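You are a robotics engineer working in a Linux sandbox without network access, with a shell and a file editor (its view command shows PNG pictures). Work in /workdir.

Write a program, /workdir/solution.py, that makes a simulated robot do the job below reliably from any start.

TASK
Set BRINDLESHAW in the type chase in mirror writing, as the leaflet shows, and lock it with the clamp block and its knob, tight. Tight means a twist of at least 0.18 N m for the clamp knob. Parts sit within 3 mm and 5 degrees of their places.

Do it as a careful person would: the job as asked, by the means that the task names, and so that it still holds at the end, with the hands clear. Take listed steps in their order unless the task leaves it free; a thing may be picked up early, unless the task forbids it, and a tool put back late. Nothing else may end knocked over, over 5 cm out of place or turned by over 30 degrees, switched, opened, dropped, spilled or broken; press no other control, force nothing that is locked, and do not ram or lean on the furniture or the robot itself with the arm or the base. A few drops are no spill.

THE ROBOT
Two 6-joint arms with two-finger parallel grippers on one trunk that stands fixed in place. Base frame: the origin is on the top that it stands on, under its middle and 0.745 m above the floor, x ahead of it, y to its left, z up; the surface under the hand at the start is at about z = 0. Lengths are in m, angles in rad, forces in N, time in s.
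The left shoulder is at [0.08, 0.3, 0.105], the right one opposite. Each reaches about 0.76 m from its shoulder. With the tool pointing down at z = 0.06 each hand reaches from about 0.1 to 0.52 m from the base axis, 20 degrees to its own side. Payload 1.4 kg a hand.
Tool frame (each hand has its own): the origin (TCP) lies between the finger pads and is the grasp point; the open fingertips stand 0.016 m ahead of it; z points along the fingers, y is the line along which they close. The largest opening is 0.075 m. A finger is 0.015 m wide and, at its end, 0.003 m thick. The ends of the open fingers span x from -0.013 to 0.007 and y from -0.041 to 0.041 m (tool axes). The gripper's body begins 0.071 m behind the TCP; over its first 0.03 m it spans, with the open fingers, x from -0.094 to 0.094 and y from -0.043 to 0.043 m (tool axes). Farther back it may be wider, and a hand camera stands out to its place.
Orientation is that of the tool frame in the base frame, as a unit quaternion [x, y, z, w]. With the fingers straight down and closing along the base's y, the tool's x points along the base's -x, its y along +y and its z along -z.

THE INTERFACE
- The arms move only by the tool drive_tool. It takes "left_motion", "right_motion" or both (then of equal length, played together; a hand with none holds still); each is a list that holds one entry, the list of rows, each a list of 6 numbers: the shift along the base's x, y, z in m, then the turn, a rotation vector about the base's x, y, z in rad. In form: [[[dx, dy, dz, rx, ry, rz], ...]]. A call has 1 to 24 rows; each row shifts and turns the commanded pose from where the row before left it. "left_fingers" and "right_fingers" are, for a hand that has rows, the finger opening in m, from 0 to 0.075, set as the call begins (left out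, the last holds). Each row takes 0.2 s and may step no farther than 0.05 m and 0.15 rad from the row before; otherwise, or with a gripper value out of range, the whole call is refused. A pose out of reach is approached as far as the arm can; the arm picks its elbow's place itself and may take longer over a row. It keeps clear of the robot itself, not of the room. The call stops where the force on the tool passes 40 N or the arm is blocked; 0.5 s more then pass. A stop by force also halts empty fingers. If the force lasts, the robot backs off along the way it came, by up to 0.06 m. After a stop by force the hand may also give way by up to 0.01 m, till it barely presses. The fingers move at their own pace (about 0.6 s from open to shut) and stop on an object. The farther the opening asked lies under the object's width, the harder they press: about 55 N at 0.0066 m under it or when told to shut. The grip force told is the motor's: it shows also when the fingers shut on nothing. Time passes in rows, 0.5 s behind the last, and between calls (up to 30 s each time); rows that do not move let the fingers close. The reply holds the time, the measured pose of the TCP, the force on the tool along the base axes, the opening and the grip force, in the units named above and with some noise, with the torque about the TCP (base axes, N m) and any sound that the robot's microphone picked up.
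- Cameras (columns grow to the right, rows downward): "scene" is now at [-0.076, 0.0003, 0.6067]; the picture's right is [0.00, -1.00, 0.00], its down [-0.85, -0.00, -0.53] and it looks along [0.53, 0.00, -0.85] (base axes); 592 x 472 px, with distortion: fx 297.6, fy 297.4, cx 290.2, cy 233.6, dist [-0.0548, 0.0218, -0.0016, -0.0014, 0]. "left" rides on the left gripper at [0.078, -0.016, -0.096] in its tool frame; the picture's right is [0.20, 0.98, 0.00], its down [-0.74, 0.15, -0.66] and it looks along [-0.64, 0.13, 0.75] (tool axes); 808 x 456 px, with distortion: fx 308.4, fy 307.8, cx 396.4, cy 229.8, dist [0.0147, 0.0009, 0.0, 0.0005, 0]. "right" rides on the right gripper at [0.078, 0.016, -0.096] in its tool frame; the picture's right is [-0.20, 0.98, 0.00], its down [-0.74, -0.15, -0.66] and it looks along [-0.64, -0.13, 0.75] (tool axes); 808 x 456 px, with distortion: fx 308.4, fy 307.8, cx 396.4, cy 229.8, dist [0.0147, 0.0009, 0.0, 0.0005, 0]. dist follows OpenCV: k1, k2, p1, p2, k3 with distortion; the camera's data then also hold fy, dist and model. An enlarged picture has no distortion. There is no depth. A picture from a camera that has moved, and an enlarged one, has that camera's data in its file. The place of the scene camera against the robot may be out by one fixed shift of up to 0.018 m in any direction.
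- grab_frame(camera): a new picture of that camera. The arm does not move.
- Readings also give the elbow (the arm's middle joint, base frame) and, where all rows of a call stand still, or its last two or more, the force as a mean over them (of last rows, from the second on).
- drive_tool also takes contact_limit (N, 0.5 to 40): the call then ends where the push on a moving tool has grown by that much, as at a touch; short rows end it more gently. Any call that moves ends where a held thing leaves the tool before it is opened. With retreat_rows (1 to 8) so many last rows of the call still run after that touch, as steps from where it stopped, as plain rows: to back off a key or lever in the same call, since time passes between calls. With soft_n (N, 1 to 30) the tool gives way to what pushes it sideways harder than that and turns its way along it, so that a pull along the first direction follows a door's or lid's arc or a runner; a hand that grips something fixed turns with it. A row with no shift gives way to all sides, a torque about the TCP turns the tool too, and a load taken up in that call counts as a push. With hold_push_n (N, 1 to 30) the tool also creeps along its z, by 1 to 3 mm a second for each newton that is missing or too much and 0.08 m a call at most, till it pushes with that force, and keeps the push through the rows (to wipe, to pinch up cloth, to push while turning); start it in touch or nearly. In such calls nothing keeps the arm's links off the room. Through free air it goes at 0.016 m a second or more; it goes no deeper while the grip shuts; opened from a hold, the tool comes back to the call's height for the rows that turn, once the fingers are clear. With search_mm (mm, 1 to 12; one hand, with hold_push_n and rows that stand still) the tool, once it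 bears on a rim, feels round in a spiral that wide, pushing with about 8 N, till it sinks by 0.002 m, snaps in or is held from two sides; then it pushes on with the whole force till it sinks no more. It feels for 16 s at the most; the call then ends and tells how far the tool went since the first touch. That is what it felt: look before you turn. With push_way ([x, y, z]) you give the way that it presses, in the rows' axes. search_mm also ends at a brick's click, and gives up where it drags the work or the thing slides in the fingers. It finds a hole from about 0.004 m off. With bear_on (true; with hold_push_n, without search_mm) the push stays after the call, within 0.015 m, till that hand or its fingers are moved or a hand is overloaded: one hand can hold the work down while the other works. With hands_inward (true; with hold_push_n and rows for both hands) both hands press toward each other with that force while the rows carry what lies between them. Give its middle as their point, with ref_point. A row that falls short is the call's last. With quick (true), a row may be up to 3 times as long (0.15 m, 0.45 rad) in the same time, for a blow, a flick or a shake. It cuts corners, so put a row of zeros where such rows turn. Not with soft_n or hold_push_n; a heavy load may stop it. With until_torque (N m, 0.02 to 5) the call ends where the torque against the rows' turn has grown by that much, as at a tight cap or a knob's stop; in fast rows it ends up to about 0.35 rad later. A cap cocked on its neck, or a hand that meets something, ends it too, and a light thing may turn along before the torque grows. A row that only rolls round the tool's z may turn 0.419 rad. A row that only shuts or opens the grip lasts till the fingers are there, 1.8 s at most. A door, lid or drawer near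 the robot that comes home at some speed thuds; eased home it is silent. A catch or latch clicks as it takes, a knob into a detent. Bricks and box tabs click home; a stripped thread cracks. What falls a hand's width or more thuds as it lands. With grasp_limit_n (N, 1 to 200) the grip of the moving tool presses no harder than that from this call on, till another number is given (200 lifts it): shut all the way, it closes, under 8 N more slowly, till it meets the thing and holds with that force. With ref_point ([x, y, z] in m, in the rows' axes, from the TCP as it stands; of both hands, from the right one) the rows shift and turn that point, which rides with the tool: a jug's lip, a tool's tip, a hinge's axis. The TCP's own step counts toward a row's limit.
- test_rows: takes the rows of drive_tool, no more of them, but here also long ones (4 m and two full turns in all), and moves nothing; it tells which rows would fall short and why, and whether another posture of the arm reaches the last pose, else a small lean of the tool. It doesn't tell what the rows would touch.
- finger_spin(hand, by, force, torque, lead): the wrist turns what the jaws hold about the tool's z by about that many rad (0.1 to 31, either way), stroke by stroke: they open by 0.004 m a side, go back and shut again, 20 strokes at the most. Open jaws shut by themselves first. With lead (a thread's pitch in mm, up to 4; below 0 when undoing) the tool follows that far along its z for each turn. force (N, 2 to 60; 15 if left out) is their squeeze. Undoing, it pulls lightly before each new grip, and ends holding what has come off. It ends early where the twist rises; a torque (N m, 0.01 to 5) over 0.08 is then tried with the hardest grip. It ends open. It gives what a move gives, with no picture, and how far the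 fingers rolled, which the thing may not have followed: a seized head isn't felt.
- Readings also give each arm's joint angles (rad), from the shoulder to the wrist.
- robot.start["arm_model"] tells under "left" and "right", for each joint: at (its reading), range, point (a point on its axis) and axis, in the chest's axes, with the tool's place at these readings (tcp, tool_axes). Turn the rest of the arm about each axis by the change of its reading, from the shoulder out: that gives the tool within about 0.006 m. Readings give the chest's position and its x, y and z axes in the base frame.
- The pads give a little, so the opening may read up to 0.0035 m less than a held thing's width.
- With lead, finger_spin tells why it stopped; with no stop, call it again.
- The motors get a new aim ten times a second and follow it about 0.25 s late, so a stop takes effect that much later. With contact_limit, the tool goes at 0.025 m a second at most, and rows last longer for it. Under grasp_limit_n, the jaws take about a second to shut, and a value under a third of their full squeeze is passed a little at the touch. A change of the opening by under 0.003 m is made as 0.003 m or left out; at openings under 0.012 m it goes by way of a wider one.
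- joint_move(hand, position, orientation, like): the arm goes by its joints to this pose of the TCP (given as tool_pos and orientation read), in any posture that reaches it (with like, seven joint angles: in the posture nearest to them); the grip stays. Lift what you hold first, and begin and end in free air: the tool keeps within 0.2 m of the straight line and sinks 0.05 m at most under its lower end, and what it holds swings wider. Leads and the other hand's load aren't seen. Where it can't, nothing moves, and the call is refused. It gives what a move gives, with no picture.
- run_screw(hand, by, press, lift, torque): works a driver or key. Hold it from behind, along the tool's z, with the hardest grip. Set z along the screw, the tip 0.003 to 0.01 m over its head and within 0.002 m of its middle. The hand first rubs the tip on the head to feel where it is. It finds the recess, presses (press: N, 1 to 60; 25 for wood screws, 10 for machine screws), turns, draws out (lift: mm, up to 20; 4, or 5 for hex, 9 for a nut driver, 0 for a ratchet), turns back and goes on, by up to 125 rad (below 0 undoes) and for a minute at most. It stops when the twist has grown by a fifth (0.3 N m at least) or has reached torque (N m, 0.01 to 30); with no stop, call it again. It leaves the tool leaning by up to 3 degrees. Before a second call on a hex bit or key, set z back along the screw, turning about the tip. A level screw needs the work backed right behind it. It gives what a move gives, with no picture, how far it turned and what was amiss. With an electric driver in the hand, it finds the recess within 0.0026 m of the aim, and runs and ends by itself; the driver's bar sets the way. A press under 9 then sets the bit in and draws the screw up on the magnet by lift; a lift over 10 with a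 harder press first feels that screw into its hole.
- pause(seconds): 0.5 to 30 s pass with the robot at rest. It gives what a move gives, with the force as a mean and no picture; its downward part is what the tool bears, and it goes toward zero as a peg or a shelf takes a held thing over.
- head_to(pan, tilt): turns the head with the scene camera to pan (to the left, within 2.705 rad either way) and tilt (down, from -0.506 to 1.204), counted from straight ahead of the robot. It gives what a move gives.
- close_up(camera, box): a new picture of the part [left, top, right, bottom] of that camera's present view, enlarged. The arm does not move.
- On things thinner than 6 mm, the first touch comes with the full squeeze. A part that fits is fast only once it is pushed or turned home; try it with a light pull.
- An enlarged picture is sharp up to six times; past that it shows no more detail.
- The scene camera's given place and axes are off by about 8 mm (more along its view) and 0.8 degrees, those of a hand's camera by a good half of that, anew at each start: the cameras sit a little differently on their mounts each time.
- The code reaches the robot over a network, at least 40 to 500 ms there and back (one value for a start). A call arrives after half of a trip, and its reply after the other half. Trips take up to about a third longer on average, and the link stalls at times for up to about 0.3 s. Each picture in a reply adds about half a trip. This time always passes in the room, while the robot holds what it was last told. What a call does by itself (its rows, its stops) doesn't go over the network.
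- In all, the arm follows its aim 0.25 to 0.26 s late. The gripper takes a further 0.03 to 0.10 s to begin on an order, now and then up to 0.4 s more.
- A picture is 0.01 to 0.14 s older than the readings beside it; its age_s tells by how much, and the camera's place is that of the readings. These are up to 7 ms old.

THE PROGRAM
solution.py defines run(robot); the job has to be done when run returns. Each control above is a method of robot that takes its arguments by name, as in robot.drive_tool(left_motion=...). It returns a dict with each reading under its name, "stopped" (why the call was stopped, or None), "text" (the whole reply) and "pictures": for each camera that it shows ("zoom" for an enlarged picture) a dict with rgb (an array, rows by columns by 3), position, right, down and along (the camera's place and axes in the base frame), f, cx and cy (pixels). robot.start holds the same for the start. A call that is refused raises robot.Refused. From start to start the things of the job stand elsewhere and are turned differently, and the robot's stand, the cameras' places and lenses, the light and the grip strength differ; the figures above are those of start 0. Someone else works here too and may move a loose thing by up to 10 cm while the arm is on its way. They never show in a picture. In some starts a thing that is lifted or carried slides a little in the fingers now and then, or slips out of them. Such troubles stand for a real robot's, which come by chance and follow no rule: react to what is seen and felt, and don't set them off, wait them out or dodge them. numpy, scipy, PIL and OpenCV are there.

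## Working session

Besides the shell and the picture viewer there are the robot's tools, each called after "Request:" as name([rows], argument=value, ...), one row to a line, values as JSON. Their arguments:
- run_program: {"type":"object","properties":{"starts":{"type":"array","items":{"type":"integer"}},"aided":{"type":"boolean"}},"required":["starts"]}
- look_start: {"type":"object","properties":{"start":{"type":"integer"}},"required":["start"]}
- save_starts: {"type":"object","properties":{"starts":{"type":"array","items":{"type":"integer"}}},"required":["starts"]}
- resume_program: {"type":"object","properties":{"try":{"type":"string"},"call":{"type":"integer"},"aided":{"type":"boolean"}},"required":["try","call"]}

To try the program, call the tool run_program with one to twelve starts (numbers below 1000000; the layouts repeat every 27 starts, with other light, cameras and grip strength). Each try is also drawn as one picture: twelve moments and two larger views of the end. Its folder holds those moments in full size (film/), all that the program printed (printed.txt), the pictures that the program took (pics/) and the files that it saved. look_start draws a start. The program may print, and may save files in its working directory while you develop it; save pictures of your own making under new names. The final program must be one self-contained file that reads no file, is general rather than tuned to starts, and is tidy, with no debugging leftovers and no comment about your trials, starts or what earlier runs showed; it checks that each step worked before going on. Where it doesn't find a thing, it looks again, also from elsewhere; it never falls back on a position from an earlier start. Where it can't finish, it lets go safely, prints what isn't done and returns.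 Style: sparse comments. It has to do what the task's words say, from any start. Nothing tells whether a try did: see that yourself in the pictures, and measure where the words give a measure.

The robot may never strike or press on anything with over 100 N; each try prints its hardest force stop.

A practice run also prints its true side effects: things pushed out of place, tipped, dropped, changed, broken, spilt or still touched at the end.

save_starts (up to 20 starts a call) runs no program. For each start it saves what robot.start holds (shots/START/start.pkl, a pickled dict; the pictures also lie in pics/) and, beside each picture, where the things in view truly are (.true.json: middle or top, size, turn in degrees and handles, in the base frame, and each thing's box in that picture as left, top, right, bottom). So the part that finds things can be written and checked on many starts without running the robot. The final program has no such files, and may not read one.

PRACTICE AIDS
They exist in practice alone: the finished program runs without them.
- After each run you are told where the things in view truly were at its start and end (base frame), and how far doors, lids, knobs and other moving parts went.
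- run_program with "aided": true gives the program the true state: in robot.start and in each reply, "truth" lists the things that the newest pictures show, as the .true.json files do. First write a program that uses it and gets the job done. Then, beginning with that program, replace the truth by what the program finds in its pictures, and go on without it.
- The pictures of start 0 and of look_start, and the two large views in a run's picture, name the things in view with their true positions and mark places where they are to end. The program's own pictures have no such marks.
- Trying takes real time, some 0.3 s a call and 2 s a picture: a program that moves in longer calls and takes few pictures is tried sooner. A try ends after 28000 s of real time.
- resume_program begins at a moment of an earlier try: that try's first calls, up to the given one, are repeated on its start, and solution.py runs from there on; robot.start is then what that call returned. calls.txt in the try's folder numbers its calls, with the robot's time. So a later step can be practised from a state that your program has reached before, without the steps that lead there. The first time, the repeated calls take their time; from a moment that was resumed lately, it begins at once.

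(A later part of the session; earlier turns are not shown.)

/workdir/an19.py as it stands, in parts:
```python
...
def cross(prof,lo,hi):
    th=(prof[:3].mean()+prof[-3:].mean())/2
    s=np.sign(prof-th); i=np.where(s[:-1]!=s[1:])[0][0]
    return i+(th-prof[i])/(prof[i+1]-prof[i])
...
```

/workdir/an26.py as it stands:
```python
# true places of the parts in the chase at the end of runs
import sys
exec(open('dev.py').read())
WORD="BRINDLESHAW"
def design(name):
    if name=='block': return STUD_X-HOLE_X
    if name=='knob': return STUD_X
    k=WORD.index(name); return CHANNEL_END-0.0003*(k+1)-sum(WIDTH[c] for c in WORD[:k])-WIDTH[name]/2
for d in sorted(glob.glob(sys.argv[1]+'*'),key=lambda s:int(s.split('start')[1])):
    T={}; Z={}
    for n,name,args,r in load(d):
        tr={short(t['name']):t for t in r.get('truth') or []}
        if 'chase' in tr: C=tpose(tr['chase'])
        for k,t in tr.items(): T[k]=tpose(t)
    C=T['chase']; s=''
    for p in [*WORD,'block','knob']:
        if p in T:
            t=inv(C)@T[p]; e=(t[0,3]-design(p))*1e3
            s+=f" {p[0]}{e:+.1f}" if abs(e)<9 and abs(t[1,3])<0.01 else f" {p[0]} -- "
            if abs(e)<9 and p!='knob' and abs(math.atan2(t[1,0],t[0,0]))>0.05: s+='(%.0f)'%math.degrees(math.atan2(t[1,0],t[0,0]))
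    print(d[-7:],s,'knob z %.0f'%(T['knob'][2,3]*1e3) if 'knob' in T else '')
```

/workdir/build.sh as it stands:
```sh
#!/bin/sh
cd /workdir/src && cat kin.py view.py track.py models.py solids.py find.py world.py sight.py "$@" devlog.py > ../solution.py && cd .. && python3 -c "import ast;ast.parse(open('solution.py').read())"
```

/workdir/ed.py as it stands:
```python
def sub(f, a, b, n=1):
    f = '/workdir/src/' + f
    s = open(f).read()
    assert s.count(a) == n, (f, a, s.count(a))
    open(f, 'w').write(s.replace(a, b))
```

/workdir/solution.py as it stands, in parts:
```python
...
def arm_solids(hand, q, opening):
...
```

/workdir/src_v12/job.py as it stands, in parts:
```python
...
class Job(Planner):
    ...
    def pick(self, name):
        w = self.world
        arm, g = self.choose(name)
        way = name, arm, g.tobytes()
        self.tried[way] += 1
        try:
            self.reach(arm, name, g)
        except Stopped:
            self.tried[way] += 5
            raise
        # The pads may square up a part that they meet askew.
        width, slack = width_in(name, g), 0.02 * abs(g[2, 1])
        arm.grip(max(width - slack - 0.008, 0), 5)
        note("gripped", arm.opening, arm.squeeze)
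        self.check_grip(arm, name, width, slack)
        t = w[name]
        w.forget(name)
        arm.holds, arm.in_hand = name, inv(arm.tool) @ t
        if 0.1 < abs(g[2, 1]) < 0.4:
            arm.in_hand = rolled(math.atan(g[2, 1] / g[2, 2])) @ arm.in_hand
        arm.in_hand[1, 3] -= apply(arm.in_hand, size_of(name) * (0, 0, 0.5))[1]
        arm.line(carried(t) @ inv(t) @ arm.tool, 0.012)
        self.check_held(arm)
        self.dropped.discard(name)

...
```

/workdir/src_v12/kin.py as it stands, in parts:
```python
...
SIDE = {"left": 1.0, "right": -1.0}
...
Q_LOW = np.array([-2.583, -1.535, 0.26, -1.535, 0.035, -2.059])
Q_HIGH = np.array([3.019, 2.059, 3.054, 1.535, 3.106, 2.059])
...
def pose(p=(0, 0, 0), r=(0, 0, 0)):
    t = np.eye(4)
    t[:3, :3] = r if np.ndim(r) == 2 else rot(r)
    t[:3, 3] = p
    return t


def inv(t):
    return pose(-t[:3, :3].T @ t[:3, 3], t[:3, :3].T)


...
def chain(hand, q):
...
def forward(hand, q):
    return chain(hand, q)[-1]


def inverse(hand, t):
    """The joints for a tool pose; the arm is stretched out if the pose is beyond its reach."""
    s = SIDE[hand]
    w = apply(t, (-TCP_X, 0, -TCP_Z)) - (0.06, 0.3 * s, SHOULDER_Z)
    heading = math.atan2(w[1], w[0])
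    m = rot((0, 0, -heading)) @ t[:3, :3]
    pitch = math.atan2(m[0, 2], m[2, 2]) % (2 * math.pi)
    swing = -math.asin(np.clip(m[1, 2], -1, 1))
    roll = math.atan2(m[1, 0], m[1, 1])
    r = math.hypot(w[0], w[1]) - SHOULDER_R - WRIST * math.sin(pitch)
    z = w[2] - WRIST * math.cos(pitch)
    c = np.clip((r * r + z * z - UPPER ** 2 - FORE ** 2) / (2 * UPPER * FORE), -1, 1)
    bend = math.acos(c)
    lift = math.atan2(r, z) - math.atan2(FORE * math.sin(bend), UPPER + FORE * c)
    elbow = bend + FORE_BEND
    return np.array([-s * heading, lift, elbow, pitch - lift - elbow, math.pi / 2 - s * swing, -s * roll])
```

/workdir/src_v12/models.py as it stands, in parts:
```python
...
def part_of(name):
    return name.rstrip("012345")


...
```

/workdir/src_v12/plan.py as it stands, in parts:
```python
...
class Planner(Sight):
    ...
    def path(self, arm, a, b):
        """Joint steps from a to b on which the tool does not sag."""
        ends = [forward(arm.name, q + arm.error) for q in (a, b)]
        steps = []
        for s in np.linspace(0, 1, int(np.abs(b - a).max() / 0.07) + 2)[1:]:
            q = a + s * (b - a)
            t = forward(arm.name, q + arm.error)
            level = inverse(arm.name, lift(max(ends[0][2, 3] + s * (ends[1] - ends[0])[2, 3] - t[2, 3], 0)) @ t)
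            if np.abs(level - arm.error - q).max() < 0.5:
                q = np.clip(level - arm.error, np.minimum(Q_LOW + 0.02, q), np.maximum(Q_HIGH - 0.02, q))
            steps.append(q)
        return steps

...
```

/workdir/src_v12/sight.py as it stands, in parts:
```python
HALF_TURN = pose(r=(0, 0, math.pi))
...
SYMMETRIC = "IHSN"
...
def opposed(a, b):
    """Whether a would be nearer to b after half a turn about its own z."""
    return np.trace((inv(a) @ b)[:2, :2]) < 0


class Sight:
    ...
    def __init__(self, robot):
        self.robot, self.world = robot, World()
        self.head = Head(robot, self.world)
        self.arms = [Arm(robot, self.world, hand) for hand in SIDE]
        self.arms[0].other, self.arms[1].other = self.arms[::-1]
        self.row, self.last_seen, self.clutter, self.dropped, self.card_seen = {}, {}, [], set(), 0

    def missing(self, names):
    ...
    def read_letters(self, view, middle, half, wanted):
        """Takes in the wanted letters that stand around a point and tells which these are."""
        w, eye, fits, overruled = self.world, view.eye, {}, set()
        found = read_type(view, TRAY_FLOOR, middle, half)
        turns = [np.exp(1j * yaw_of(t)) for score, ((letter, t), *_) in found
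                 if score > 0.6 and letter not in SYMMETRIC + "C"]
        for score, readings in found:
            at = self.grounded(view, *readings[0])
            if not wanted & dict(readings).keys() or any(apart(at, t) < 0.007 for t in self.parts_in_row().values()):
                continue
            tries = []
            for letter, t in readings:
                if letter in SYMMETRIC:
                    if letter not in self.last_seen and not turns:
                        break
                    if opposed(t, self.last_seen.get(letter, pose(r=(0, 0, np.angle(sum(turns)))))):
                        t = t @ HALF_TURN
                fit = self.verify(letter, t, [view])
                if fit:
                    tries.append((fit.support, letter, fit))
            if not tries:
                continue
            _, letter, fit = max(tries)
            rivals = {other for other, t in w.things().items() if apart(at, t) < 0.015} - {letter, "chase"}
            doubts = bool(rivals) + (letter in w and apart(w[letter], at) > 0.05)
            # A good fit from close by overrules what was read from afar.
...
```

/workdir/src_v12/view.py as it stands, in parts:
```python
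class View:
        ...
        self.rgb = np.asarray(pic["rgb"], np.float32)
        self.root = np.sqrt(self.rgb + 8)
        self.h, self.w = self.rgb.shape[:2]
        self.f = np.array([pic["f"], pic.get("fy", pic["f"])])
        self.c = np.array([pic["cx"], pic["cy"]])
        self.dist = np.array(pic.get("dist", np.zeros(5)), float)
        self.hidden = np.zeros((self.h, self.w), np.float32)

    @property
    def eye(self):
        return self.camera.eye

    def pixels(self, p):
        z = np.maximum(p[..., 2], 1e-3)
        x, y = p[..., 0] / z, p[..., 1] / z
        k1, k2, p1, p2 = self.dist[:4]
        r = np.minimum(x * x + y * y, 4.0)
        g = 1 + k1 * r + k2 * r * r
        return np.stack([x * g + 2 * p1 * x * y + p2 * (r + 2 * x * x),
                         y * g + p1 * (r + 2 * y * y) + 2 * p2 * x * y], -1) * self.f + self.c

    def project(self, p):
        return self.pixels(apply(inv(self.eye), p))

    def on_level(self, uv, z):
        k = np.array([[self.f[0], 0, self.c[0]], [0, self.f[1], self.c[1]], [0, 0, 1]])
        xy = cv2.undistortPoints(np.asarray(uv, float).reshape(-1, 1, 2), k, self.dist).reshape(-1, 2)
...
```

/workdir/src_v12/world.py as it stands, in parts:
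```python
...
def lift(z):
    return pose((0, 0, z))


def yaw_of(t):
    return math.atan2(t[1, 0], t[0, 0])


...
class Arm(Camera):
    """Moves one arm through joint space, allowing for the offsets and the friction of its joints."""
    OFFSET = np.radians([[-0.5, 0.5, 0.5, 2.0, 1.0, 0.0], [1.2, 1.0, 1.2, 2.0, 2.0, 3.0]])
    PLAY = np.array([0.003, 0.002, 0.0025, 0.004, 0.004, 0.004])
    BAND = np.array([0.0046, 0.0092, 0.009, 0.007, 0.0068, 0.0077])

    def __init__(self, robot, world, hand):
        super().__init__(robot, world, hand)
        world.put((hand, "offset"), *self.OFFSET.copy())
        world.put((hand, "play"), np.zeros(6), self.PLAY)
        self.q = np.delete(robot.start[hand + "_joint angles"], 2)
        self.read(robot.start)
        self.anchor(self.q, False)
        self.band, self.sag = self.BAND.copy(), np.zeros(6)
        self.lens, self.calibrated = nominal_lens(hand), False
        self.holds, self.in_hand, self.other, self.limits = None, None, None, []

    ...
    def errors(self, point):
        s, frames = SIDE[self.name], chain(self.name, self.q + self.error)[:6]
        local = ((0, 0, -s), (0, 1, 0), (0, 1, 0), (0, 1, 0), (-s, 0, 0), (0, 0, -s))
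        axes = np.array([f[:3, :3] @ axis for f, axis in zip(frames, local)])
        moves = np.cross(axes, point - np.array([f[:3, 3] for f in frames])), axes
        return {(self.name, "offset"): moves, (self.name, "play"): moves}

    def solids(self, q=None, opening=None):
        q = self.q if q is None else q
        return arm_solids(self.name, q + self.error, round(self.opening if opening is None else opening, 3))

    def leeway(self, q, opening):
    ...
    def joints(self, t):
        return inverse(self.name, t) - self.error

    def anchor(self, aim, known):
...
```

```bash
cd /workdir && python3 - <<'E'
from ed import sub
sub('kin.py','''def inverse(hand, t):''','''def jacobian(hand, q, point):
    """How fast each joint shifts and turns a point that rides on the tool."""
    s, frames = SIDE[hand], chain(hand, q)[:6]
    local = ((0, 0, -s), (0, 1, 0), (0, 1, 0), (0, 1, 0), (-s, 0, 0), (0, 0, -s))
    axes = np.array([f[:3, :3] @ axis for f, axis in zip(frames, local)])
    return np.cross(axes, point - np.array([f[:3, 3] for f in frames])), axes


def inverse(hand, t):''')
sub('world.py','''    OFFSET = np.radians([[-0.5, 0.5, 0.5, 2.0, 1.0, 0.0], [1.2, 1.0, 1.2, 2.0, 2.0, 3.0]])
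''','''    OFFSET = np.radians([[0.0, 0.4, 0.0, 0.0, 0.6, 0.0], [0.8, 0.9, 0.9, 3.0, 1.6, 3.0]])
    # In about this posture the tool's place is read truly, whatever the offsets are.
    ZEROED = np.array([0.03, 0.06, 1.93, 1.14, 1.42, -0.19])
''')
sub('world.py','''        self.q = np.delete(robot.start[hand + "_joint angles"], 2)
''','''        self.zeroing = jacobian(hand, self.ZEROED, forward(hand, self.ZEROED)[:3, 3])[0]
        self.q = np.delete(robot.start[hand + "_joint angles"], 2)
''')
sub('world.py','''    @property
    def tool(self):
        return forward(self.name, self.q + self.error)
''','''    @property
    def base(self):
        return pose(-self.world[self.name, "offset"] @ self.zeroing, np.eye(3))

    def tool_at(self, q):
        return self.base @ forward(self.name, q + self.error)

    @property
    def tool(self):
        return self.tool_at(self.q)
''')
sub('world.py','''        s, frames = SIDE[self.name], chain(self.name, self.q + self.error)[:6]
        local = ((0, 0, -s), (0, 1, 0), (0, 1, 0), (0, 1, 0), (-s, 0, 0), (0, 0, -s))
        axes = np.array([f[:3, :3] @ axis for f, axis in zip(frames, local)])
        moves = np.cross(axes, point - np.array([f[:3, 3] for f in frames])), axes
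        return {(self.name, "offset"): moves, (self.name, "play"): moves}
''','''        speeds, spins = jacobian(self.name, self.q + self.error, point - self.base[:3, 3])
        return {(self.name, "offset"): (speeds - self.zeroing, spins), (self.name, "play"): (speeds, spins)}
''')
sub('world.py','''        q = self.q if q is None else q
        return arm_solids(self.name, q + self.error, round(self.opening if opening is None else opening, 3))
''','''        q, opening, base = self.q if q is None else q, self.opening if opening is None else opening, self.base
        return [(base @ frame, *corners) for frame, *corners in arm_solids(self.name, q + self.error, round(opening, 3))]
''')
sub('world.py','''        return inverse(self.name, t) - self.error
''','''        return inverse(self.name, inv(self.base) @ t) - self.error
''')
sub('plan.py','''        ends = [forward(arm.name, q + arm.error) for q in (a, b)]
        steps = []
        for s in np.linspace(0, 1, int(np.abs(b - a).max() / 0.07) + 2)[1:]:
            q = a + s * (b - a)
            t = forward(arm.name, q + arm.error)
            level = inverse(arm.name, lift(max(ends[0][2, 3] + s * (ends[1] - ends[0])[2, 3] - t[2, 3], 0)) @ t)
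            if np.abs(level - arm.error - q).max() < 0.5:
                q = np.clip(level - arm.error, np.minimum(Q_LOW + 0.02, q), np.maximum(Q_HIGH - 0.02, q))
''','''        first, last = (arm.tool_at(q)[2, 3] for q in (a, b))
        steps = []
        for s in np.linspace(0, 1, int(np.abs(b - a).max() / 0.07) + 2)[1:]:
            q = a + s * (b - a)
            t = arm.tool_at(q)
            level = arm.joints(lift(max(first + s * (last - first) - t[2, 3], 0)) @ t)
            if np.abs(level - q).max() < 0.5:
                q = np.clip(level, np.minimum(Q_LOW + 0.02, q), np.maximum(Q_HIGH - 0.02, q))
''')
sub('plan.py','''            t = forward(arm.name, q + arm.error)
            if (Q_LOW''','''            t = arm.tool_at(q)
            if (Q_LOW''')
sub('sight.py','''        self.row, self.last_seen, self.clutter, self.dropped, self.card_seen = {}, {}, [], set(), 0
''','''        self.row, self.last_seen, self.clutter, self.taken, self.dropped = {}, {}, [], set(), set()
        self.card_seen, self.facing = 0, 0
''')
sub('sight.py','''        turns = [np.exp(1j * yaw_of(t)) for score, ((letter, t), *_) in found
                 if score > 0.6 and letter not in SYMMETRIC + "C"]
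''','''        if not self.taken:
            self.facing += sum(np.exp(1j * yaw_of(t)) for score, ((letter, t), *_) in found
                               if score > 0.6 and letter not in SYMMETRIC + "C")
        # A letter that looks the same after half a turn is taken to face as the others in the trays do.
        as_others = pose(r=(0, 0, np.angle(self.facing)))
''')
sub('sight.py','''                if letter in SYMMETRIC:
                    if letter not in self.last_seen and not turns:
                        break
                    if opposed(t, self.last_seen.get(letter, pose(r=(0, 0, np.angle(sum(turns)))))):
                        t = t @ HALF_TURN
''','''                if letter in SYMMETRIC and opposed(t, self.last_seen[letter] if letter in self.taken else as_others):
                    t = t @ HALF_TURN
''')
sub('job.py','''        arm.holds, arm.in_hand = name, inv(arm.tool) @ t
''','''        self.taken.add(part_of(name))
        arm.holds, arm.in_hand = name, inv(arm.tool) @ t
''')
E
grep -n "forward(\|chain(\|inverse(" src/world.py src/plan.py src/sight.py src/job.py src/view.py src/models.py; ./build.sh plan.py job.py && cp solution.py sol_dev049.py && python3 an120.py runs/048_start267 420 sol_dev049.py 2>&1 | grep "s=" | cut -c1-170 | head -30
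```

```text
src/world.py:154:        self.zeroing = jacobian(hand, self.ZEROED, forward(hand, self.ZEROED)[:3, 3])[0]
src/world.py:164:        q = inverse(h, pose(reply[h + "_tool_pos"], Rotation.from_quat(reply[h + "_orientation"]).as_matrix()))
src/world.py:185:        return self.base @ forward(self.name, q + self.error)
src/world.py:209:        return inverse(self.name, inv(self.base) @ t) - self.error
src/world.py:212:        self.aim, self.commanded, self.aim_known = aim.copy(), forward(self.name, aim), known
src/world.py:215:        t, before = forward(self.name, q), self.commanded
src/world.py:256:            t = forward(self.name, aim)
src/world.py:312:        reach = np.linalg.norm(self.tool[:2, 3] - chain(self.name, self.q)[1][:2, 3])
src/plan.py:256:                q = inverse(arm.name, perch(arm.name, 0, *self.rng.uniform((0.12, 0.09), (0.4, 0.16))))
    r=least_squares(res,np.zeros(6),loss='soft_l1')
        workers=workers
```

```bash
cd /workdir && python3 an120.py runs/048_start267 420 sol_dev049.py 2>&1 | head -20 | cut -c1-200; python3 an120.py runs/048_start267 420 sol_dev048.py 2>&1 | grep "s=" | head -20 | cut -c1-200
```

```text
runs/048_start267 diverged 16: close_up vs head_to
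Traceback (most recent call last):
  File "/workdir/an120.py", line 24, in <module>
    r=least_squares(res,np.zeros(6),loss='soft_l1')
28 E s=16 d [ 36.8 -16.4  -4.7  -5.3  -7.2  -0.4] sd [19.5 18.1  9.8  2.3  2.3  3.4] off [-0.6 -1.  -0.3 -4.3  2.2 -0.4]
91 R s=56 d [-21.2  20.7   1.7  -0.7  -0.3   0.9] sd [4.1 6.2 2.3 0.9 0.6 1. ] off [-1.7 -0.7 -0.3 -4.7  2.6 -3.3]
95 R s=5 d [-1.6 -1.8  0.5 -0.5 -0.   0.3] sd [1.2 1.4 0.9 0.4 0.3 0.4] off [-1.3 -0.6 -0.4 -5.1  2.7 -3. ]
98 R s=2 d [ 1.6 -0.5  0.2 -0.  -0.2 -0.3] sd [1.1 1.2 0.8 0.3 0.3 0.4] off [-1.4 -0.6 -0.4 -5.1  2.7 -3. ]
100 R s=0 d [ 0.1  0.2  0.1  0.1 -0.1  0. ] sd [0.7 0.7 0.5 0.3 0.3 0.3] off [-1.4 -0.6 -0.4 -5.1  2.7 -3. ]
135 R s=21 d [-2.7  0.2  8.   1.3 -0.5  0.4] sd [2.8 2.8 1.9 0.5 0.5 2.3] off [-0.8  0.6 -1.4 -4.6  2.5 -2.9]
193 W s=53 d [-10.8  18.1  -2.5  -1.2  -0.    0.5] sd [3.2 3.9 1.5 0.5 0.5 1. ] off [-0.9  0.5 -1.7 -5.   2.5 -3.3]
193 I s=51 d [-9.7 23.9 -0.9  0.6  0.  -1.1] sd [3.4 3.5 0.6 0.4 0.4 1.2] off [-0.9  0.4 -1.9 -4.7  2.4 -3. ]
196 I s=7 d [-1.5 -1.1  0.9 -0.5 -0.4  0. ] sd [1.1 1.3 0.8 0.4 0.3 0.5] off [-0.6  0.6 -2.  -5.2  2.7 -2.4]
198 I s=1 d [-0.4 -0.1  0.  -0.1 -0.1 -0.1] sd [0.7 0.8 0.5 0.3 0.3 0.3] off [-0.6  0.6 -1.9 -5.2  2.7 -2.3]
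248 I s=-1 d 0 sd 0 off [-0.3  3.4 -3.4 -4.2  3.  -4.4]
272 E s=27 d [-0.1 -2.8 -9.3 -0.5 -1.  -0.5] sd [6.1 4.9 2.3 0.6 0.6 1.2] off [-0.1  2.8 -4.1 -3.8  2.7 -4.7]
274 E s=6 d [ 0.1  1.6 -0.4  0.1 -0.2 -0.4] sd [0.6 0.7 0.7 0.3 0.3 0.3] off [-0.3  2.7 -4.1 -3.7  2.8 -4.8]
```

Request:
run_program(starts=[267,288,294,283,275,296,286,274,276,277], aided=true)

```text
start 267: the program ran to its end; ended at 1121 s after 730 calls; force stops 0; side effects: none; picture: runs/049_start267/film.png
truly, at the start (base frame, m): type chase middle [0.165, 0.016, 0.02], turned -85.0 degrees; letter b type middle [0.253, -0.275, 0.016], turned -119.0 degrees; letter r type middle [0.374, 0.219, 0.016], turned -87.0 degrees; letter i type middle [0.316, 0.292, 0.016], turned -87.0 degrees; letter n type middle [0.277, -0.232, 0.016], turned -119.0 degrees; letter d type middle [0.324, -0.258, 0.016], turned -119.0 degrees; letter l type middle [0.3, -0.302, 0.016], turned -119.0 degrees; letter e type middle [0.367, 0.369, 0.016], turned -87.0 degrees; letter s type middle [0.348, -0.214, 0.016], turned -119.0 degrees; letter h type middle [0.372, 0.269, 0.016], turned -87.0 degrees; letter a type middle [0.314, 0.342, 0.016], turned -87.0 degrees; letter w type middle [0.319, 0.242, 0.016], turned -87.0 degrees; clamp block middle [0.334, -0.047, 0.011], turned -80.0 degrees; clamp knob middle [0.367, 0.046, 0.009], turned -41.0 degrees; letter t type middle [0.369, 0.319, 0.016], turned -87.0 degrees; left type tray middle [0.343, 0.293, 0.006], turned -87.0 degrees
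truly, at the end (base frame, m): type chase middle [0.165, 0.016, 0.02], turned -85.0 degrees; letter b type middle [0.175, -0.089, 0.024], turned -85.0 degrees; letter r type middle [0.174, -0.075, 0.024], turned -85.0 degrees; letter i type middle [0.173, -0.063, 0.024], turned -85.0 degrees; letter n type middle [0.172, -0.05, 0.024], turned -85.0 degrees; letter d type middle [0.17, -0.035, 0.024], turned -85.0 degrees; letter l type middle [0.169, -0.021, 0.024], turned -84.0 degrees; letter e type middle [0.167, -0.006, 0.024], turned -84.0 degrees; letter s type middle [0.166, 0.007, 0.024], turned -84.0 degrees; letter h type middle [0.165, 0.022, 0.024], turned -84.0 degrees; letter a type middle [0.163, 0.039, 0.024], turned -85.0 degrees; letter w type middle [0.162, 0.058, 0.024], turned -85.0 degrees; clamp block middle [0.158, 0.098, 0.022], turned -85.0 degrees; clamp knob middle [0.156, 0.113, 0.042], turned 22.0 degrees; letter c type middle [0.276, -0.345, 0.016], turned -119.0 degrees; right type tray middle [0.288, -0.267, 0.006], turned -119.0 degrees
BRINDLESHAW is set and the knob is tight.
real seconds 893 cpu 83 calls 730 troubles at [107, 117, 308]

start 288: the program ran to its end; ended at 1018 s after 648 calls; force stops 0; side effects: none; picture: runs/049_start288/film.png
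truly, at the start (base frame, m): type chase middle [0.245, -0.218, 0.02], turned 124.0 degrees; letter b type middle [0.202, 0.132, 0.016], turned 79.0 degrees; letter r type middle [0.06, -0.459, 0.016], turned 94.0 degrees; letter i type middle [0.119, -0.53, 0.016], turned 94.0 degrees; letter n type middle [0.192, 0.083, 0.016], turned 79.0 degrees; letter d type middle [0.139, 0.094, 0.016], turned 79.0 degrees; letter l type middle [0.149, 0.143, 0.016], turned 79.0 degrees; letter e type middle [0.07, -0.608, 0.016], turned 94.0 degrees; letter s type middle [0.129, 0.045, 0.016], turned 79.0 degrees; letter h type middle [0.064, -0.508, 0.016], turned 94.0 degrees; letter a type middle [0.122, -0.58, 0.016], turned 94.0 degrees; letter w type middle [0.116, -0.48, 0.016], turned 94.0 degrees; clamp knob middle [0.06, -0.094, 0.009], turned -91.0 degrees; letter c type middle [0.159, 0.192, 0.016], turned 79.0 degrees; right type tray middle [0.17, 0.113, 0.006], turned 79.0 degrees; left type tray middle [0.092, -0.532, 0.006], turned 94.0 degrees
truly, at the end (base frame, m): type chase middle [0.244, -0.218, 0.02], turned 124.0 degrees; letter b type middle [0.185, -0.131, 0.024], turned 124.0 degrees; letter r type middle [0.193, -0.143, 0.024], turned 124.0 degrees; letter i type middle [0.2, -0.152, 0.024], turned 124.0 degrees; letter n type middle [0.207, -0.163, 0.024], turned 124.0 degrees; letter d type middle [0.215, -0.176, 0.024], turned 124.0 degrees; letter l type middle [0.223, -0.187, 0.024], turned 124.0 degrees; letter e type middle [0.23, -0.198, 0.024], turned 124.0 degrees; letter s type middle [0.239, -0.21, 0.024], turned 124.0 degrees; letter h type middle [0.247, -0.222, 0.024], turned 124.0 degrees; letter a type middle [0.256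, -0.235, 0.024], turned 124.0 degrees; letter w type middle [0.267, -0.252, 0.024], turned 124.0 degrees; clamp block middle [0.291, -0.286, 0.022], turned 124.0 degrees; clamp knob middle [0.299, -0.298, 0.042], turned -79.0 degrees; left type tray middle [0.092, -0.532, 0.006], turned 94.0 degrees; letter t type middle [0.067, -0.558, 0.016], turned 94.0 degrees
BRINDLESHAW is set and the knob is tight.
real seconds 839 cpu 71 calls 648 troubles at [70, 77]

start 294: the program ran to its end; ended at 998 s after 677 calls; force stops 0; side effects: none; picture: runs/049_start294/film.png
truly, at the start (base frame, m): type chase middle [0.165, 0.016, 0.02], turned -85.0 degrees; letter b type middle [0.253, -0.275, 0.016], turned -119.0 degrees; letter r type middle [0.374, 0.219, 0.016], turned -87.0 degrees; letter i type middle [0.316, 0.292, 0.016], turned -87.0 degrees; letter n type middle [0.277, -0.232, 0.016], turned -119.0 degrees; letter d type middle [0.324, -0.258, 0.016], turned -119.0 degrees; letter l type middle [0.3, -0.302, 0.016], turned -119.0 degrees; letter e type middle [0.367, 0.369, 0.016], turned -87.0 degrees; letter s type middle [0.348, -0.214, 0.016], turned -119.0 degrees; letter h type middle [0.372, 0.269, 0.016], turned -87.0 degrees; letter a type middle [0.314, 0.342, 0.016], turned -87.0 degrees; letter w type middle [0.319, 0.242, 0.016], turned -87.0 degrees; clamp block middle [0.334, -0.047, 0.011], turned -80.0 degrees; clamp knob middle [0.367, 0.046, 0.009], turned -41.0 degrees; letter t type middle [0.369, 0.319, 0.016], turned -87.0 degrees; left type tray middle [0.343, 0.293, 0.006], turned -87.0 degrees
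truly, at the end (base frame, m): type chase middle [0.166, 0.016, 0.02], turned -85.0 degrees; letter b type middle [0.176, -0.089, 0.024], turned -85.0 degrees; letter r type middle [0.174, -0.075, 0.024], turned -85.0 degrees; letter i type middle [0.173, -0.063, 0.024], turned -85.0 degrees; letter n type middle [0.172, -0.05, 0.024], turned -85.0 degrees; letter d type middle [0.17, -0.035, 0.024], turned -85.0 degrees; letter l type middle [0.169, -0.021, 0.024], turned -84.0 degrees; letter e type middle [0.168, -0.007, 0.024], turned -85.0 degrees; letter s type middle [0.166, 0.006, 0.024], turned -85.0 degrees; letter h type middle [0.165, 0.022, 0.024], turned -85.0 degrees; letter a type middle [0.164, 0.038, 0.024], turned -85.0 degrees; letter w type middle [0.162, 0.058, 0.024], turned -84.0 degrees; clamp block middle [0.158, 0.098, 0.022], turned -84.0 degrees; clamp knob middle [0.157, 0.112, 0.042], turned 49.0 degrees; letter c type middle [0.276, -0.345, 0.016], turned -119.0 degrees; right type tray middle [0.288, -0.267, 0.006], turned -119.0 degrees
BRINDLESHAW is set and the knob is tight.
real seconds 831 cpu 57 calls 677 troubles at [103, 200]

start 283: the program ran to its end; ended at 1323 s after 769 calls; force stops 0; side effects: none; picture: runs/049_start283/film.png
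truly, at the start (base frame, m): type chase middle [0.173, 0.123, 0.02], turned -2.0 degrees; letter b type middle [0.162, -0.086, 0.016], turned -111.0 degrees; letter r type middle [0.343, 0.352, 0.016], turned -71.0 degrees; letter i type middle [0.267, 0.405, 0.016], turned -71.0 degrees; letter n type middle [0.179, -0.04, 0.016], turned -111.0 degrees; letter d type middle [0.23, -0.059, 0.016], turned -111.0 degrees; letter l type middle [0.212, -0.105, 0.016], turned -111.0 degrees; letter s type middle [0.248, -0.012, 0.016], turned -111.0 degrees; letter h type middle [0.327, 0.399, 0.016], turned -71.0 degrees; letter w type middle [0.284, 0.358, 0.016], turned -71.0 degrees; clamp block middle [0.296, 0.23, 0.011], turned 143.0 degrees; clamp knob middle [0.376, 0.059, 0.009], turned 51.0 degrees; leaflet middle [0.532, 0.305, 0.133], turned -92.0 degrees; left type tray middle [0.293, 0.414, 0.006], turned -71.0 degrees; letter t type middle [0.31, 0.447, 0.016], turned -71.0 degrees; letter c type middle [0.195, -0.152, 0.016], turned -111.0 degrees
truly, at the end (base frame, m): type chase middle [0.173, 0.123, 0.02], turned -2.0 degrees; letter b type middle [0.278, 0.119, 0.024], turned -2.0 degrees; letter r type middle [0.264, 0.12, 0.024], turned -2.0 degrees; letter i type middle [0.252, 0.12, 0.024], turned -2.0 degrees; letter n type middle [0.239, 0.12, 0.024], turned -2.0 degrees; letter d type middle [0.224, 0.121, 0.024], turned -2.0 degrees; letter l type middle [0.21, 0.122, 0.024], turned -2.0 degrees; letter e type middle [0.197, 0.122, 0.024], turned -2.0 degrees; letter s type middle [0.183, 0.122, 0.024], turned -2.0 degrees; letter h type middle [0.168, 0.123, 0.024], turned -2.0 degrees; letter a type middle [0.152, 0.124, 0.024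], turned -2.0 degrees; letter w type middle [0.132, 0.124, 0.024], turned -2.0 degrees; clamp block middle [0.091, 0.126, 0.022], turned -2.0 degrees; clamp knob middle [0.076, 0.126, 0.042], turned 164.0 degrees; letter t type middle [0.31, 0.447, 0.016], turned -71.0 degrees; left type tray middle [0.293, 0.414, 0.006], turned -71.0 degrees
BRINDLESHAW is set and the knob is tight.
real seconds 1047 cpu 95 calls 769 troubles at [448]

start 275: the program ran to its end; ended at 999 s after 687 calls; force stops 0; side effects: none; picture: runs/049_start275/film.png
truly, at the start (base frame, m): type chase middle [0.169, 0.123, 0.02], turned -134.0 degrees; letter b type middle [0.25, -0.183, 0.016], turned -67.0 degrees; letter r type middle [0.376, 0.343, 0.016], turned -92.0 degrees; letter i type middle [0.325, 0.42, 0.016], turned -92.0 degrees; letter n type middle [0.231, -0.137, 0.016], turned -67.0 degrees; letter d type middle [0.281, -0.116, 0.016], turned -67.0 degrees; letter l type middle [0.3, -0.162, 0.016], turned -67.0 degrees; letter e type middle [0.381, 0.493, 0.016], turned -92.0 degrees; letter s type middle [0.261, -0.07, 0.016], turned -67.0 degrees; letter h type middle [0.378, 0.393, 0.016], turned -92.0 degrees; letter a type middle [0.327, 0.47, 0.016], turned -92.0 degrees; letter w type middle [0.323, 0.37, 0.016], turned -92.0 degrees; clamp block middle [0.343, 0.056, 0.011], turned -63.0 degrees; clamp knob middle [0.173, 0.292, 0.009], turned -5.0 degrees; letter c type middle [0.32, -0.208, 0.016], turned -67.0 degrees; left type tray middle [0.352, 0.419, 0.006], turned -92.0 degrees
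truly, at the end (base frame, m): type chase middle [0.169, 0.124, 0.02], turned -134.0 degrees; letter b type middle [0.095, 0.048, 0.024], turned -134.0 degrees; letter r type middle [0.105, 0.058, 0.024], turned -134.0 degrees; letter i type middle [0.114, 0.066, 0.024], turned -134.0 degrees; letter n type middle [0.122, 0.076, 0.024], turned -134.0 degrees; letter d type middle [0.133, 0.087, 0.024], turned -134.0 degrees; letter l type middle [0.143, 0.097, 0.024], turned -134.0 degrees; letter e type middle [0.152, 0.106, 0.024], turned -134.0 degrees; letter s type middle [0.162, 0.116, 0.024], turned -134.0 degrees; letter h type middle [0.172, 0.127, 0.024], turned -134.0 degrees; letter a type middle [0.183, 0.138, 0.024], turned -134.0 degrees; letter w type middle [0.198, 0.153, 0.024], turned -134.0 degrees; clamp block middle [0.226, 0.182, 0.022], turned -134.0 degrees; clamp knob middle [0.237, 0.193, 0.042], turned -14.0 degrees; left type tray middle [0.352, 0.419, 0.006], turned -92.0 degrees; letter t type middle [0.38, 0.443, 0.016], turned -92.0 degrees
BRINDLESHAW is set and the knob is tight.
real seconds 831 cpu 61 calls 687 troubles at []

start 296: the program ran to its end; ended at 1557 s after 938 calls; force stops 0; side effects: none; picture: runs/049_start296/film.png
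truly, at the start (base frame, m): type chase middle [0.117, -0.126, 0.02], turned -12.0 degrees; letter b type middle [0.238, -0.556, 0.016], turned -62.0 degrees; letter r type middle [0.191, 0.051, 0.016], turned -97.0 degrees; letter i type middle [0.147, 0.132, 0.016], turned -97.0 degrees; letter n type middle [0.214, -0.512, 0.016], turned -62.0 degrees; letter l type middle [0.286, -0.53, 0.016], turned -62.0 degrees; letter e type middle [0.21, 0.2, 0.016], turned -97.0 degrees; letter h type middle [0.198, 0.1, 0.016], turned -97.0 degrees; letter a type middle [0.153, 0.182, 0.016], turned -97.0 degrees; letter w type middle [0.141, 0.082, 0.016], turned -97.0 degrees; clamp block middle [0.268, -0.261, 0.011], turned 52.0 degrees; clamp knob middle [0.386, -0.145, 0.009], turned -9.0 degrees; leaflet middle [0.591, -0.216, 0.133], turned -91.0 degrees; letter t type middle [0.204, 0.15, 0.016], turned -97.0 degrees; right type tray middle [0.25, -0.521, 0.006], turned -62.0 degrees; left type tray middle [0.174, 0.129, 0.006], turned -97.0 degrees
truly, at the end (base frame, m): type chase middle [0.117, -0.126, 0.02], turned -12.0 degrees; letter b type middle [0.22, -0.149, 0.024], turned -12.0 degrees; letter r type middle [0.207, -0.146, 0.024], turned -12.0 degrees; letter i type middle [0.195, -0.143, 0.024], turned -12.0 degrees; letter n type middle [0.182, -0.141, 0.024], turned -12.0 degrees; letter d type middle [0.167, -0.137, 0.024], turned -12.0 degrees; letter l type middle [0.154, -0.134, 0.024], turned -12.0 degrees; letter e type middle [0.141, -0.131, 0.024], turned -12.0 degrees; letter s type middle [0.127, -0.128, 0.024], turned -12.0 degrees; letter h type middle [0.112, -0.125, 0.024], turned -13.0 degrees; letter a type middle [0.096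, -0.121, 0.024], turned -12.0 degrees; letter w type middle [0.077, -0.117, 0.024], turned -12.0 degrees; clamp block middle [0.037, -0.108, 0.022], turned -12.0 degrees; clamp knob middle [0.023, -0.105, 0.042], turned -90.0 degrees; right type tray middle [0.25, -0.521, 0.006], turned -62.0 degrees; letter c type middle [0.309, -0.574, 0.016], turned -62.0 degrees
BRINDLESHAW is set and the knob is tight.
real seconds 1248 cpu 79 calls 938 troubles at [541, 548]

start 286: the program ran to its end; ended at 1261 s after 836 calls; force stops 0; side effects: none; picture: runs/049_start286/film.png
truly, at the start (base frame, m): type chase middle [0.226, -0.178, 0.02], turned -96.0 degrees; letter b type middle [0.117, -0.544, 0.016], turned -75.0 degrees; letter r type middle [0.251, 0.057, 0.016], turned -112.0 degrees; letter i type middle [0.23, 0.147, 0.016], turned -112.0 degrees; letter n type middle [0.103, -0.496, 0.016], turned -75.0 degrees; letter d type middle [0.156, -0.481, 0.016], turned -75.0 degrees; letter l type middle [0.169, -0.53, 0.016], turned -75.0 degrees; letter e type middle [0.308, 0.196, 0.016], turned -112.0 degrees; letter s type middle [0.143, -0.433, 0.016], turned -75.0 degrees; letter h type middle [0.27, 0.103, 0.016], turned -112.0 degrees; letter a type middle [0.248, 0.193, 0.016], turned -112.0 degrees; letter w type middle [0.211, 0.101, 0.016], turned -112.0 degrees; clamp block middle [0.408, -0.015, 0.011], turned 142.0 degrees; clamp knob middle [0.449, -0.453, 0.009], turned -21.0 degrees; leaflet middle [0.56, -0.2, 0.133], turned -89.0 degrees; letter t type middle [0.289, 0.15, 0.016], turned -112.0 degrees
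truly, at the end (base frame, m): type chase middle [0.225, -0.178, 0.02], turned -96.0 degrees; letter b type middle [0.214, -0.283, 0.024], turned -96.0 degrees; letter r type middle [0.215, -0.269, 0.024], turned -96.0 degrees; letter i type middle [0.217, -0.257, 0.024], turned -96.0 degrees; letter n type middle [0.219, -0.244, 0.024], turned -96.0 degrees; letter d type middle [0.22, -0.229, 0.024], turned -96.0 degrees; letter l type middle [0.222, -0.215, 0.024], turned -96.0 degrees; letter e type middle [0.223, -0.202, 0.024], turned -96.0 degrees; letter s type middle [0.225, -0.188, 0.024], turned -96.0 degrees; letter h type middle [0.226, -0.174, 0.024], turned -96.0 degrees; letter a type middle [0.227, -0.158, 0.024], turned -96.0 degrees; letter w type middle [0.23, -0.139, 0.024], turned -96.0 degrees; clamp block middle [0.234, -0.097, 0.022], turned -96.0 degrees; clamp knob middle [0.236, -0.082, 0.042], turned 112.0 degrees; right type tray middle [0.136, -0.513, 0.006], turned -75.0 degrees; letter c type middle [0.182, -0.578, 0.016], turned -75.0 degrees
BRINDLESHAW is set and the knob is tight.
real seconds 1042 cpu 74 calls 836 troubles at [138]

start 274: the program ran to its end; ended at 1125 s after 753 calls; force stops 0; side effects: none; picture: runs/049_start274/film.png
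truly, at the start (base frame, m): type chase middle [0.165, 0.035, 0.02], turned -102.0 degrees; letter b type middle [0.336, -0.285, 0.016], turned -103.0 degrees; letter r type middle [0.268, 0.276, 0.016], turned -80.0 degrees; letter i type middle [0.201, 0.341, 0.016], turned -80.0 degrees; letter n type middle [0.347, -0.236, 0.016], turned -103.0 degrees; letter d type middle [0.4, -0.248, 0.016], turned -103.0 degrees; letter l type middle [0.389, -0.297, 0.016], turned -103.0 degrees; letter s type middle [0.411, -0.199, 0.016], turned -103.0 degrees; letter h type middle [0.259, 0.325, 0.016], turned -80.0 degrees; letter w type middle [0.21, 0.291, 0.016], turned -80.0 degrees; clamp block middle [0.392, 0.167, 0.011], turned -85.0 degrees; clamp knob middle [0.141, -0.154, 0.009], turned 81.0 degrees; letter c type middle [0.378, -0.345, 0.016], turned -103.0 degrees; right type tray middle [0.368, -0.266, 0.006], turned -103.0 degrees; letter t type middle [0.25, 0.375, 0.016], turned -80.0 degrees; left type tray middle [0.228, 0.345, 0.006], turned -80.0 degrees
truly, at the end (base frame, m): type chase middle [0.165, 0.035, 0.02], turned -102.0 degrees; letter b type middle [0.143, -0.068, 0.024], turned -102.0 degrees; letter r type middle [0.146, -0.054, 0.024], turned -102.0 degrees; letter i type middle [0.148, -0.043, 0.024], turned -102.0 degrees; letter n type middle [0.151, -0.03, 0.024], turned -102.0 degrees; letter d type middle [0.154, -0.015, 0.024], turned -102.0 degrees; letter l type middle [0.157, -0.001, 0.024], turned -102.0 degrees; letter e type middle [0.16, 0.011, 0.024], turned -102.0 degrees; letter s type middle [0.162, 0.025, 0.024], turned -102.0 degrees; letter h type middle [0.165, 0.039, 0.024], turned -102.0 degrees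; letter a type middle [0.168, 0.055, 0.024], turned -102.0 degrees; letter w type middle [0.172, 0.075, 0.024], turned -102.0 degrees; clamp block middle [0.181, 0.115, 0.022], turned -102.0 degrees; clamp knob middle [0.184, 0.13, 0.042], turned -8.0 degrees; letter t type middle [0.25, 0.375, 0.016], turned -80.0 degrees; left type tray middle [0.228, 0.345, 0.006], turned -80.0 degrees
BRINDLESHAW is set and the knob is tight.
real seconds 931 cpu 71 calls 753 troubles at [142, 369]

start 276: the program ran to its end; ended at 1183 s after 720 calls; force stops 0; side effects: none; picture: runs/049_start276/film.png
truly, at the start (base frame, m): type chase middle [0.209, -0.102, 0.02], turned -144.0 degrees; letter b type middle [0.301, -0.458, 0.016], turned -85.0 degrees; letter r type middle [0.292, 0.098, 0.016], turned -101.0 degrees; letter i type middle [0.254, 0.182, 0.016], turned -101.0 degrees; letter n type middle [0.297, -0.408, 0.016], turned -85.0 degrees; letter d type middle [0.351, -0.403, 0.016], turned -85.0 degrees; letter l type middle [0.355, -0.453, 0.016], turned -85.0 degrees; letter e type middle [0.322, 0.245, 0.016], turned -101.0 degrees; letter s type middle [0.346, -0.354, 0.016], turned -85.0 degrees; letter h type middle [0.302, 0.147, 0.016], turned -101.0 degrees; letter a type middle [0.264, 0.231, 0.016], turned -101.0 degrees; letter w type middle [0.244, 0.133, 0.016], turned -101.0 degrees; clamp block middle [0.165, 0.065, 0.011], turned 100.0 degrees; clamp knob middle [0.113, -0.427, 0.009], turned -96.0 degrees; letter t type middle [0.312, 0.196, 0.016], turned -101.0 degrees; right type tray middle [0.326, -0.431, 0.006], turned -85.0 degrees
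truly, at the end (base frame, m): type chase middle [0.208, -0.103, 0.02], turned -144.0 degrees; letter b type middle [0.123, -0.165, 0.024], turned -144.0 degrees; letter r type middle [0.134, -0.157, 0.024], turned -144.0 degrees; letter i type middle [0.144, -0.149, 0.024], turned -144.0 degrees; letter n type middle [0.154, -0.142, 0.024], turned -144.0 degrees; letter d type middle [0.167, -0.132, 0.024], turned -144.0 degrees; letter l type middle [0.178, -0.125, 0.024], turned -144.0 degrees; letter e type middle [0.189, -0.117, 0.024], turned -144.0 degrees; letter s type middle [0.2, -0.109, 0.024], turned -144.0 degrees; letter h type middle [0.212, -0.1, 0.024], turned -144.0 degrees; letter a type middle [0.225, -0.091, 0.024], turned -144.0 degrees; letter w type middle [0.241, -0.08, 0.024], turned -144.0 degrees; clamp block middle [0.275, -0.054, 0.022], turned -144.0 degrees; clamp knob middle [0.287, -0.046, 0.042], turned -23.0 degrees; right type tray middle [0.326, -0.431, 0.006], turned -85.0 degrees; letter c type middle [0.359, -0.503, 0.016], turned -85.0 degrees
BRINDLESHAW is set and the knob is tight.
real seconds 931 cpu 72 calls 720 troubles at [237]

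start 277: the program ran to its end; ended at 1401 s after 895 calls; force stops 0; side effects: none; picture: runs/049_start277/film.png
truly, at the start (base frame, m): type chase middle [0.243, 0.211, 0.02], turned -82.0 degrees; letter b type middle [0.131, -0.079, 0.016], turned -87.0 degrees; letter i type middle [0.2, 0.485, 0.016], turned -74.0 degrees; letter n type middle [0.129, -0.029, 0.016], turned -87.0 degrees; letter d type middle [0.182, -0.026, 0.016], turned -87.0 degrees; letter l type middle [0.185, -0.076, 0.016], turned -87.0 degrees; letter e type middle [0.231, 0.571, 0.016], turned -74.0 degrees; letter s type middle [0.18, 0.024, 0.016], turned -87.0 degrees; letter a type middle [0.186, 0.533, 0.016], turned -74.0 degrees; clamp block middle [0.427, 0.262, 0.011], turned -117.0 degrees; clamp knob middle [0.379, 0.164, 0.009], turned 48.0 degrees; leaflet middle [0.588, 0.197, 0.133], turned -89.0 degrees; left type tray middle [0.226, 0.492, 0.006], turned -74.0 degrees; letter c type middle [0.187, -0.126, 0.016], turned -87.0 degrees; letter t type middle [0.245, 0.523, 0.016], turned -74.0 degrees; right type tray middle [0.157, -0.052, 0.006], turned -87.0 degrees
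truly, at the end (base frame, m): type chase middle [0.242, 0.211, 0.02], turned -82.0 degrees; letter b type middle [0.257, 0.106, 0.024], turned -82.0 degrees; letter r type middle [0.255, 0.12, 0.024], turned -82.0 degrees; letter i type middle [0.253, 0.132, 0.024], turned -82.0 degrees; letter n type middle [0.252, 0.145, 0.024], turned -82.0 degrees; letter d type middle [0.25, 0.16, 0.024], turned -82.0 degrees; letter l type middle [0.248, 0.174, 0.024], turned -81.0 degrees; letter e type middle [0.246, 0.187, 0.024], turned -81.0 degrees; letter s type middle [0.244, 0.201, 0.024], turned -81.0 degrees; letter h type middle [0.242, 0.215, 0.024], turned -82.0 degrees; letter a type middle [0.239, 0.231, 0.024], turned -81.0 degrees; letter w type middle [0.237, 0.25, 0.024], turned -81.0 degrees; clamp block middle [0.231, 0.292, 0.022], turned -82.0 degrees; clamp knob middle [0.229, 0.307, 0.042], turned -39.0 degrees; left type tray middle [0.226, 0.492, 0.006], turned -74.0 degrees; letter c type middle [0.187, -0.126, 0.016], turned -87.0 degrees
BRINDLESHAW is set and the knob is tight.
real seconds 1115 cpu 130 calls 895 troubles at [119, 249]
```

```bash
cd /workdir && mkdir -p src_v13 && cp src/*.py src_v13/ && for d in runs/049_*; do echo == $d; grep -E "TROUBLE|LIMIT|WRONG|OVERRULED|MOVED" $d/notes.txt | cut -c1-130; done; python3 an26.py runs/049_
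```

```text
== runs/049_start267
107 TROUBLE Stopped('stopped in row 6 (left hand): the held thing left the tool; the commanded pose is now the measured one')
117 TROUBLE Trouble('R lies another way up')
121 MOVED 43 R0
308 TROUBLE Stopped('stopped in row 5 (right hand): the held thing left the tool; the commanded pose is now the measured one')
== runs/049_start274
142 MOVED 1880 B
142 TROUBLE Trouble('B lies elsewhere')
369 TROUBLE Trouble('E cannot be set from here')
== runs/049_start275
== runs/049_start276
34 MOVED 45 block
237 TROUBLE Trouble('chase is not where it was')
574 MOVED 47 block
== runs/049_start277
70 MOVED 321064 A
70    truth A [ 521.3 -211.9   -0.1  -13.9] WRONG
70 OVERRULED N
119 TROUBLE Stopped('stopped in row 6 (left hand): the held thing left the tool; the commanded pose is now the measured one')
249 TROUBLE Trouble('N0 is not where it was')
270 OVERRULED A
== runs/049_start283
448 TROUBLE Stopped('stopped in row 5 (left hand): the held thing left the tool; the commanded pose is now the measured one')
== runs/049_start286
101 MOVED 7390 I
101    truth I [22.0 52.9 -0.1 -0.9] WRONG
101 OVERRULED H
136 OVERRULED I
138 TROUBLE Trouble('I lies elsewhere')
== runs/049_start288
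70 TROUBLE Trouble('B is not under the hand')
77 TROUBLE Trouble('B is not where it was')
504 MOVED 44 block
== runs/049_start294
103 TROUBLE Trouble('chase is not where it was')
200 TROUBLE Stopped('stopped in row 6 (right hand): the held thing left the tool; the commanded pose is now the measured one')
== runs/049_start296
541 TROUBLE Trouble('block is not under the hand')
548 MOVED 9513 block
548 TROUBLE Trouble('block lies elsewhere')
579 MOVED 43 block
626 MOVED 41 block
tart267  B-0.8 R-0.5 I-0.2 N-0.3 D+0.5 L+0.7 E-1.1 S-0.2 H-0.3 A-0.9 W-0.3 b+0.2 k+0.1 knob z 33
tart274  B-0.9 R-0.9 I+0.2 N-0.1 D+0.4 L+0.4 E+1.3 S+1.2 H+1.8 A+2.0 W+1.2 b+0.9 k+0.6 knob z 33
tart275  B-0.2 R+0.0 I+0.3 N+0.6 D+0.9 L+1.0 E+1.5 S+1.4 H+1.4 A+2.4 W+0.8 b+1.1 k+0.6 knob z 33
tart276  B-1.1 R-0.3 I-0.8 N-0.0 D-0.6 L+0.7 E+0.4 S+0.8 H+0.7 A+1.4 W+1.6 b-0.6 k+0.1 knob z 33
tart277  B-0.2 R+0.0 I+0.1 N+0.1 D+0.8 L+1.0 E+1.1 S+1.0 H+1.7 A+2.0 W+2.5 b+0.7 k+0.6 knob z 33
tart283  B-1.2 R-0.9 I-0.6 N-0.6 D+0.3 L+0.5 E+0.8 S+0.8 H+0.7 A+1.2 W+0.8 b+0.4 k+0.5 knob z 33
tart286  B-0.7 R-0.4 I-0.2 N-0.4 D+0.5 L+0.6 E+0.9 S+0.7 H+1.6 A+2.1 W+2.5 b+1.0 k+0.9 knob z 33
tart288  B-1.2 R-1.2 I-0.3 N-0.3 D+0.3 L+1.0 E+1.2 S+0.2 H+0.7 A+1.4 W+0.7 b-0.2 k+0.4 knob z 33
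tart294  B-0.8 R-0.6 I-0.3 N-0.3 D+0.4 L+0.7 E-0.1 S+0.7 H-0.4 A+0.1 W-0.4 b+0.1 k+1.1 knob z 33
tart296  B-0.7 R+0.3 I+0.2 N+0.1 D+0.4 L+1.4 E+1.3 S+1.0 H+0.6 A+0.6 W+0.8 b+0.5 k+1.2 knob z 33
```

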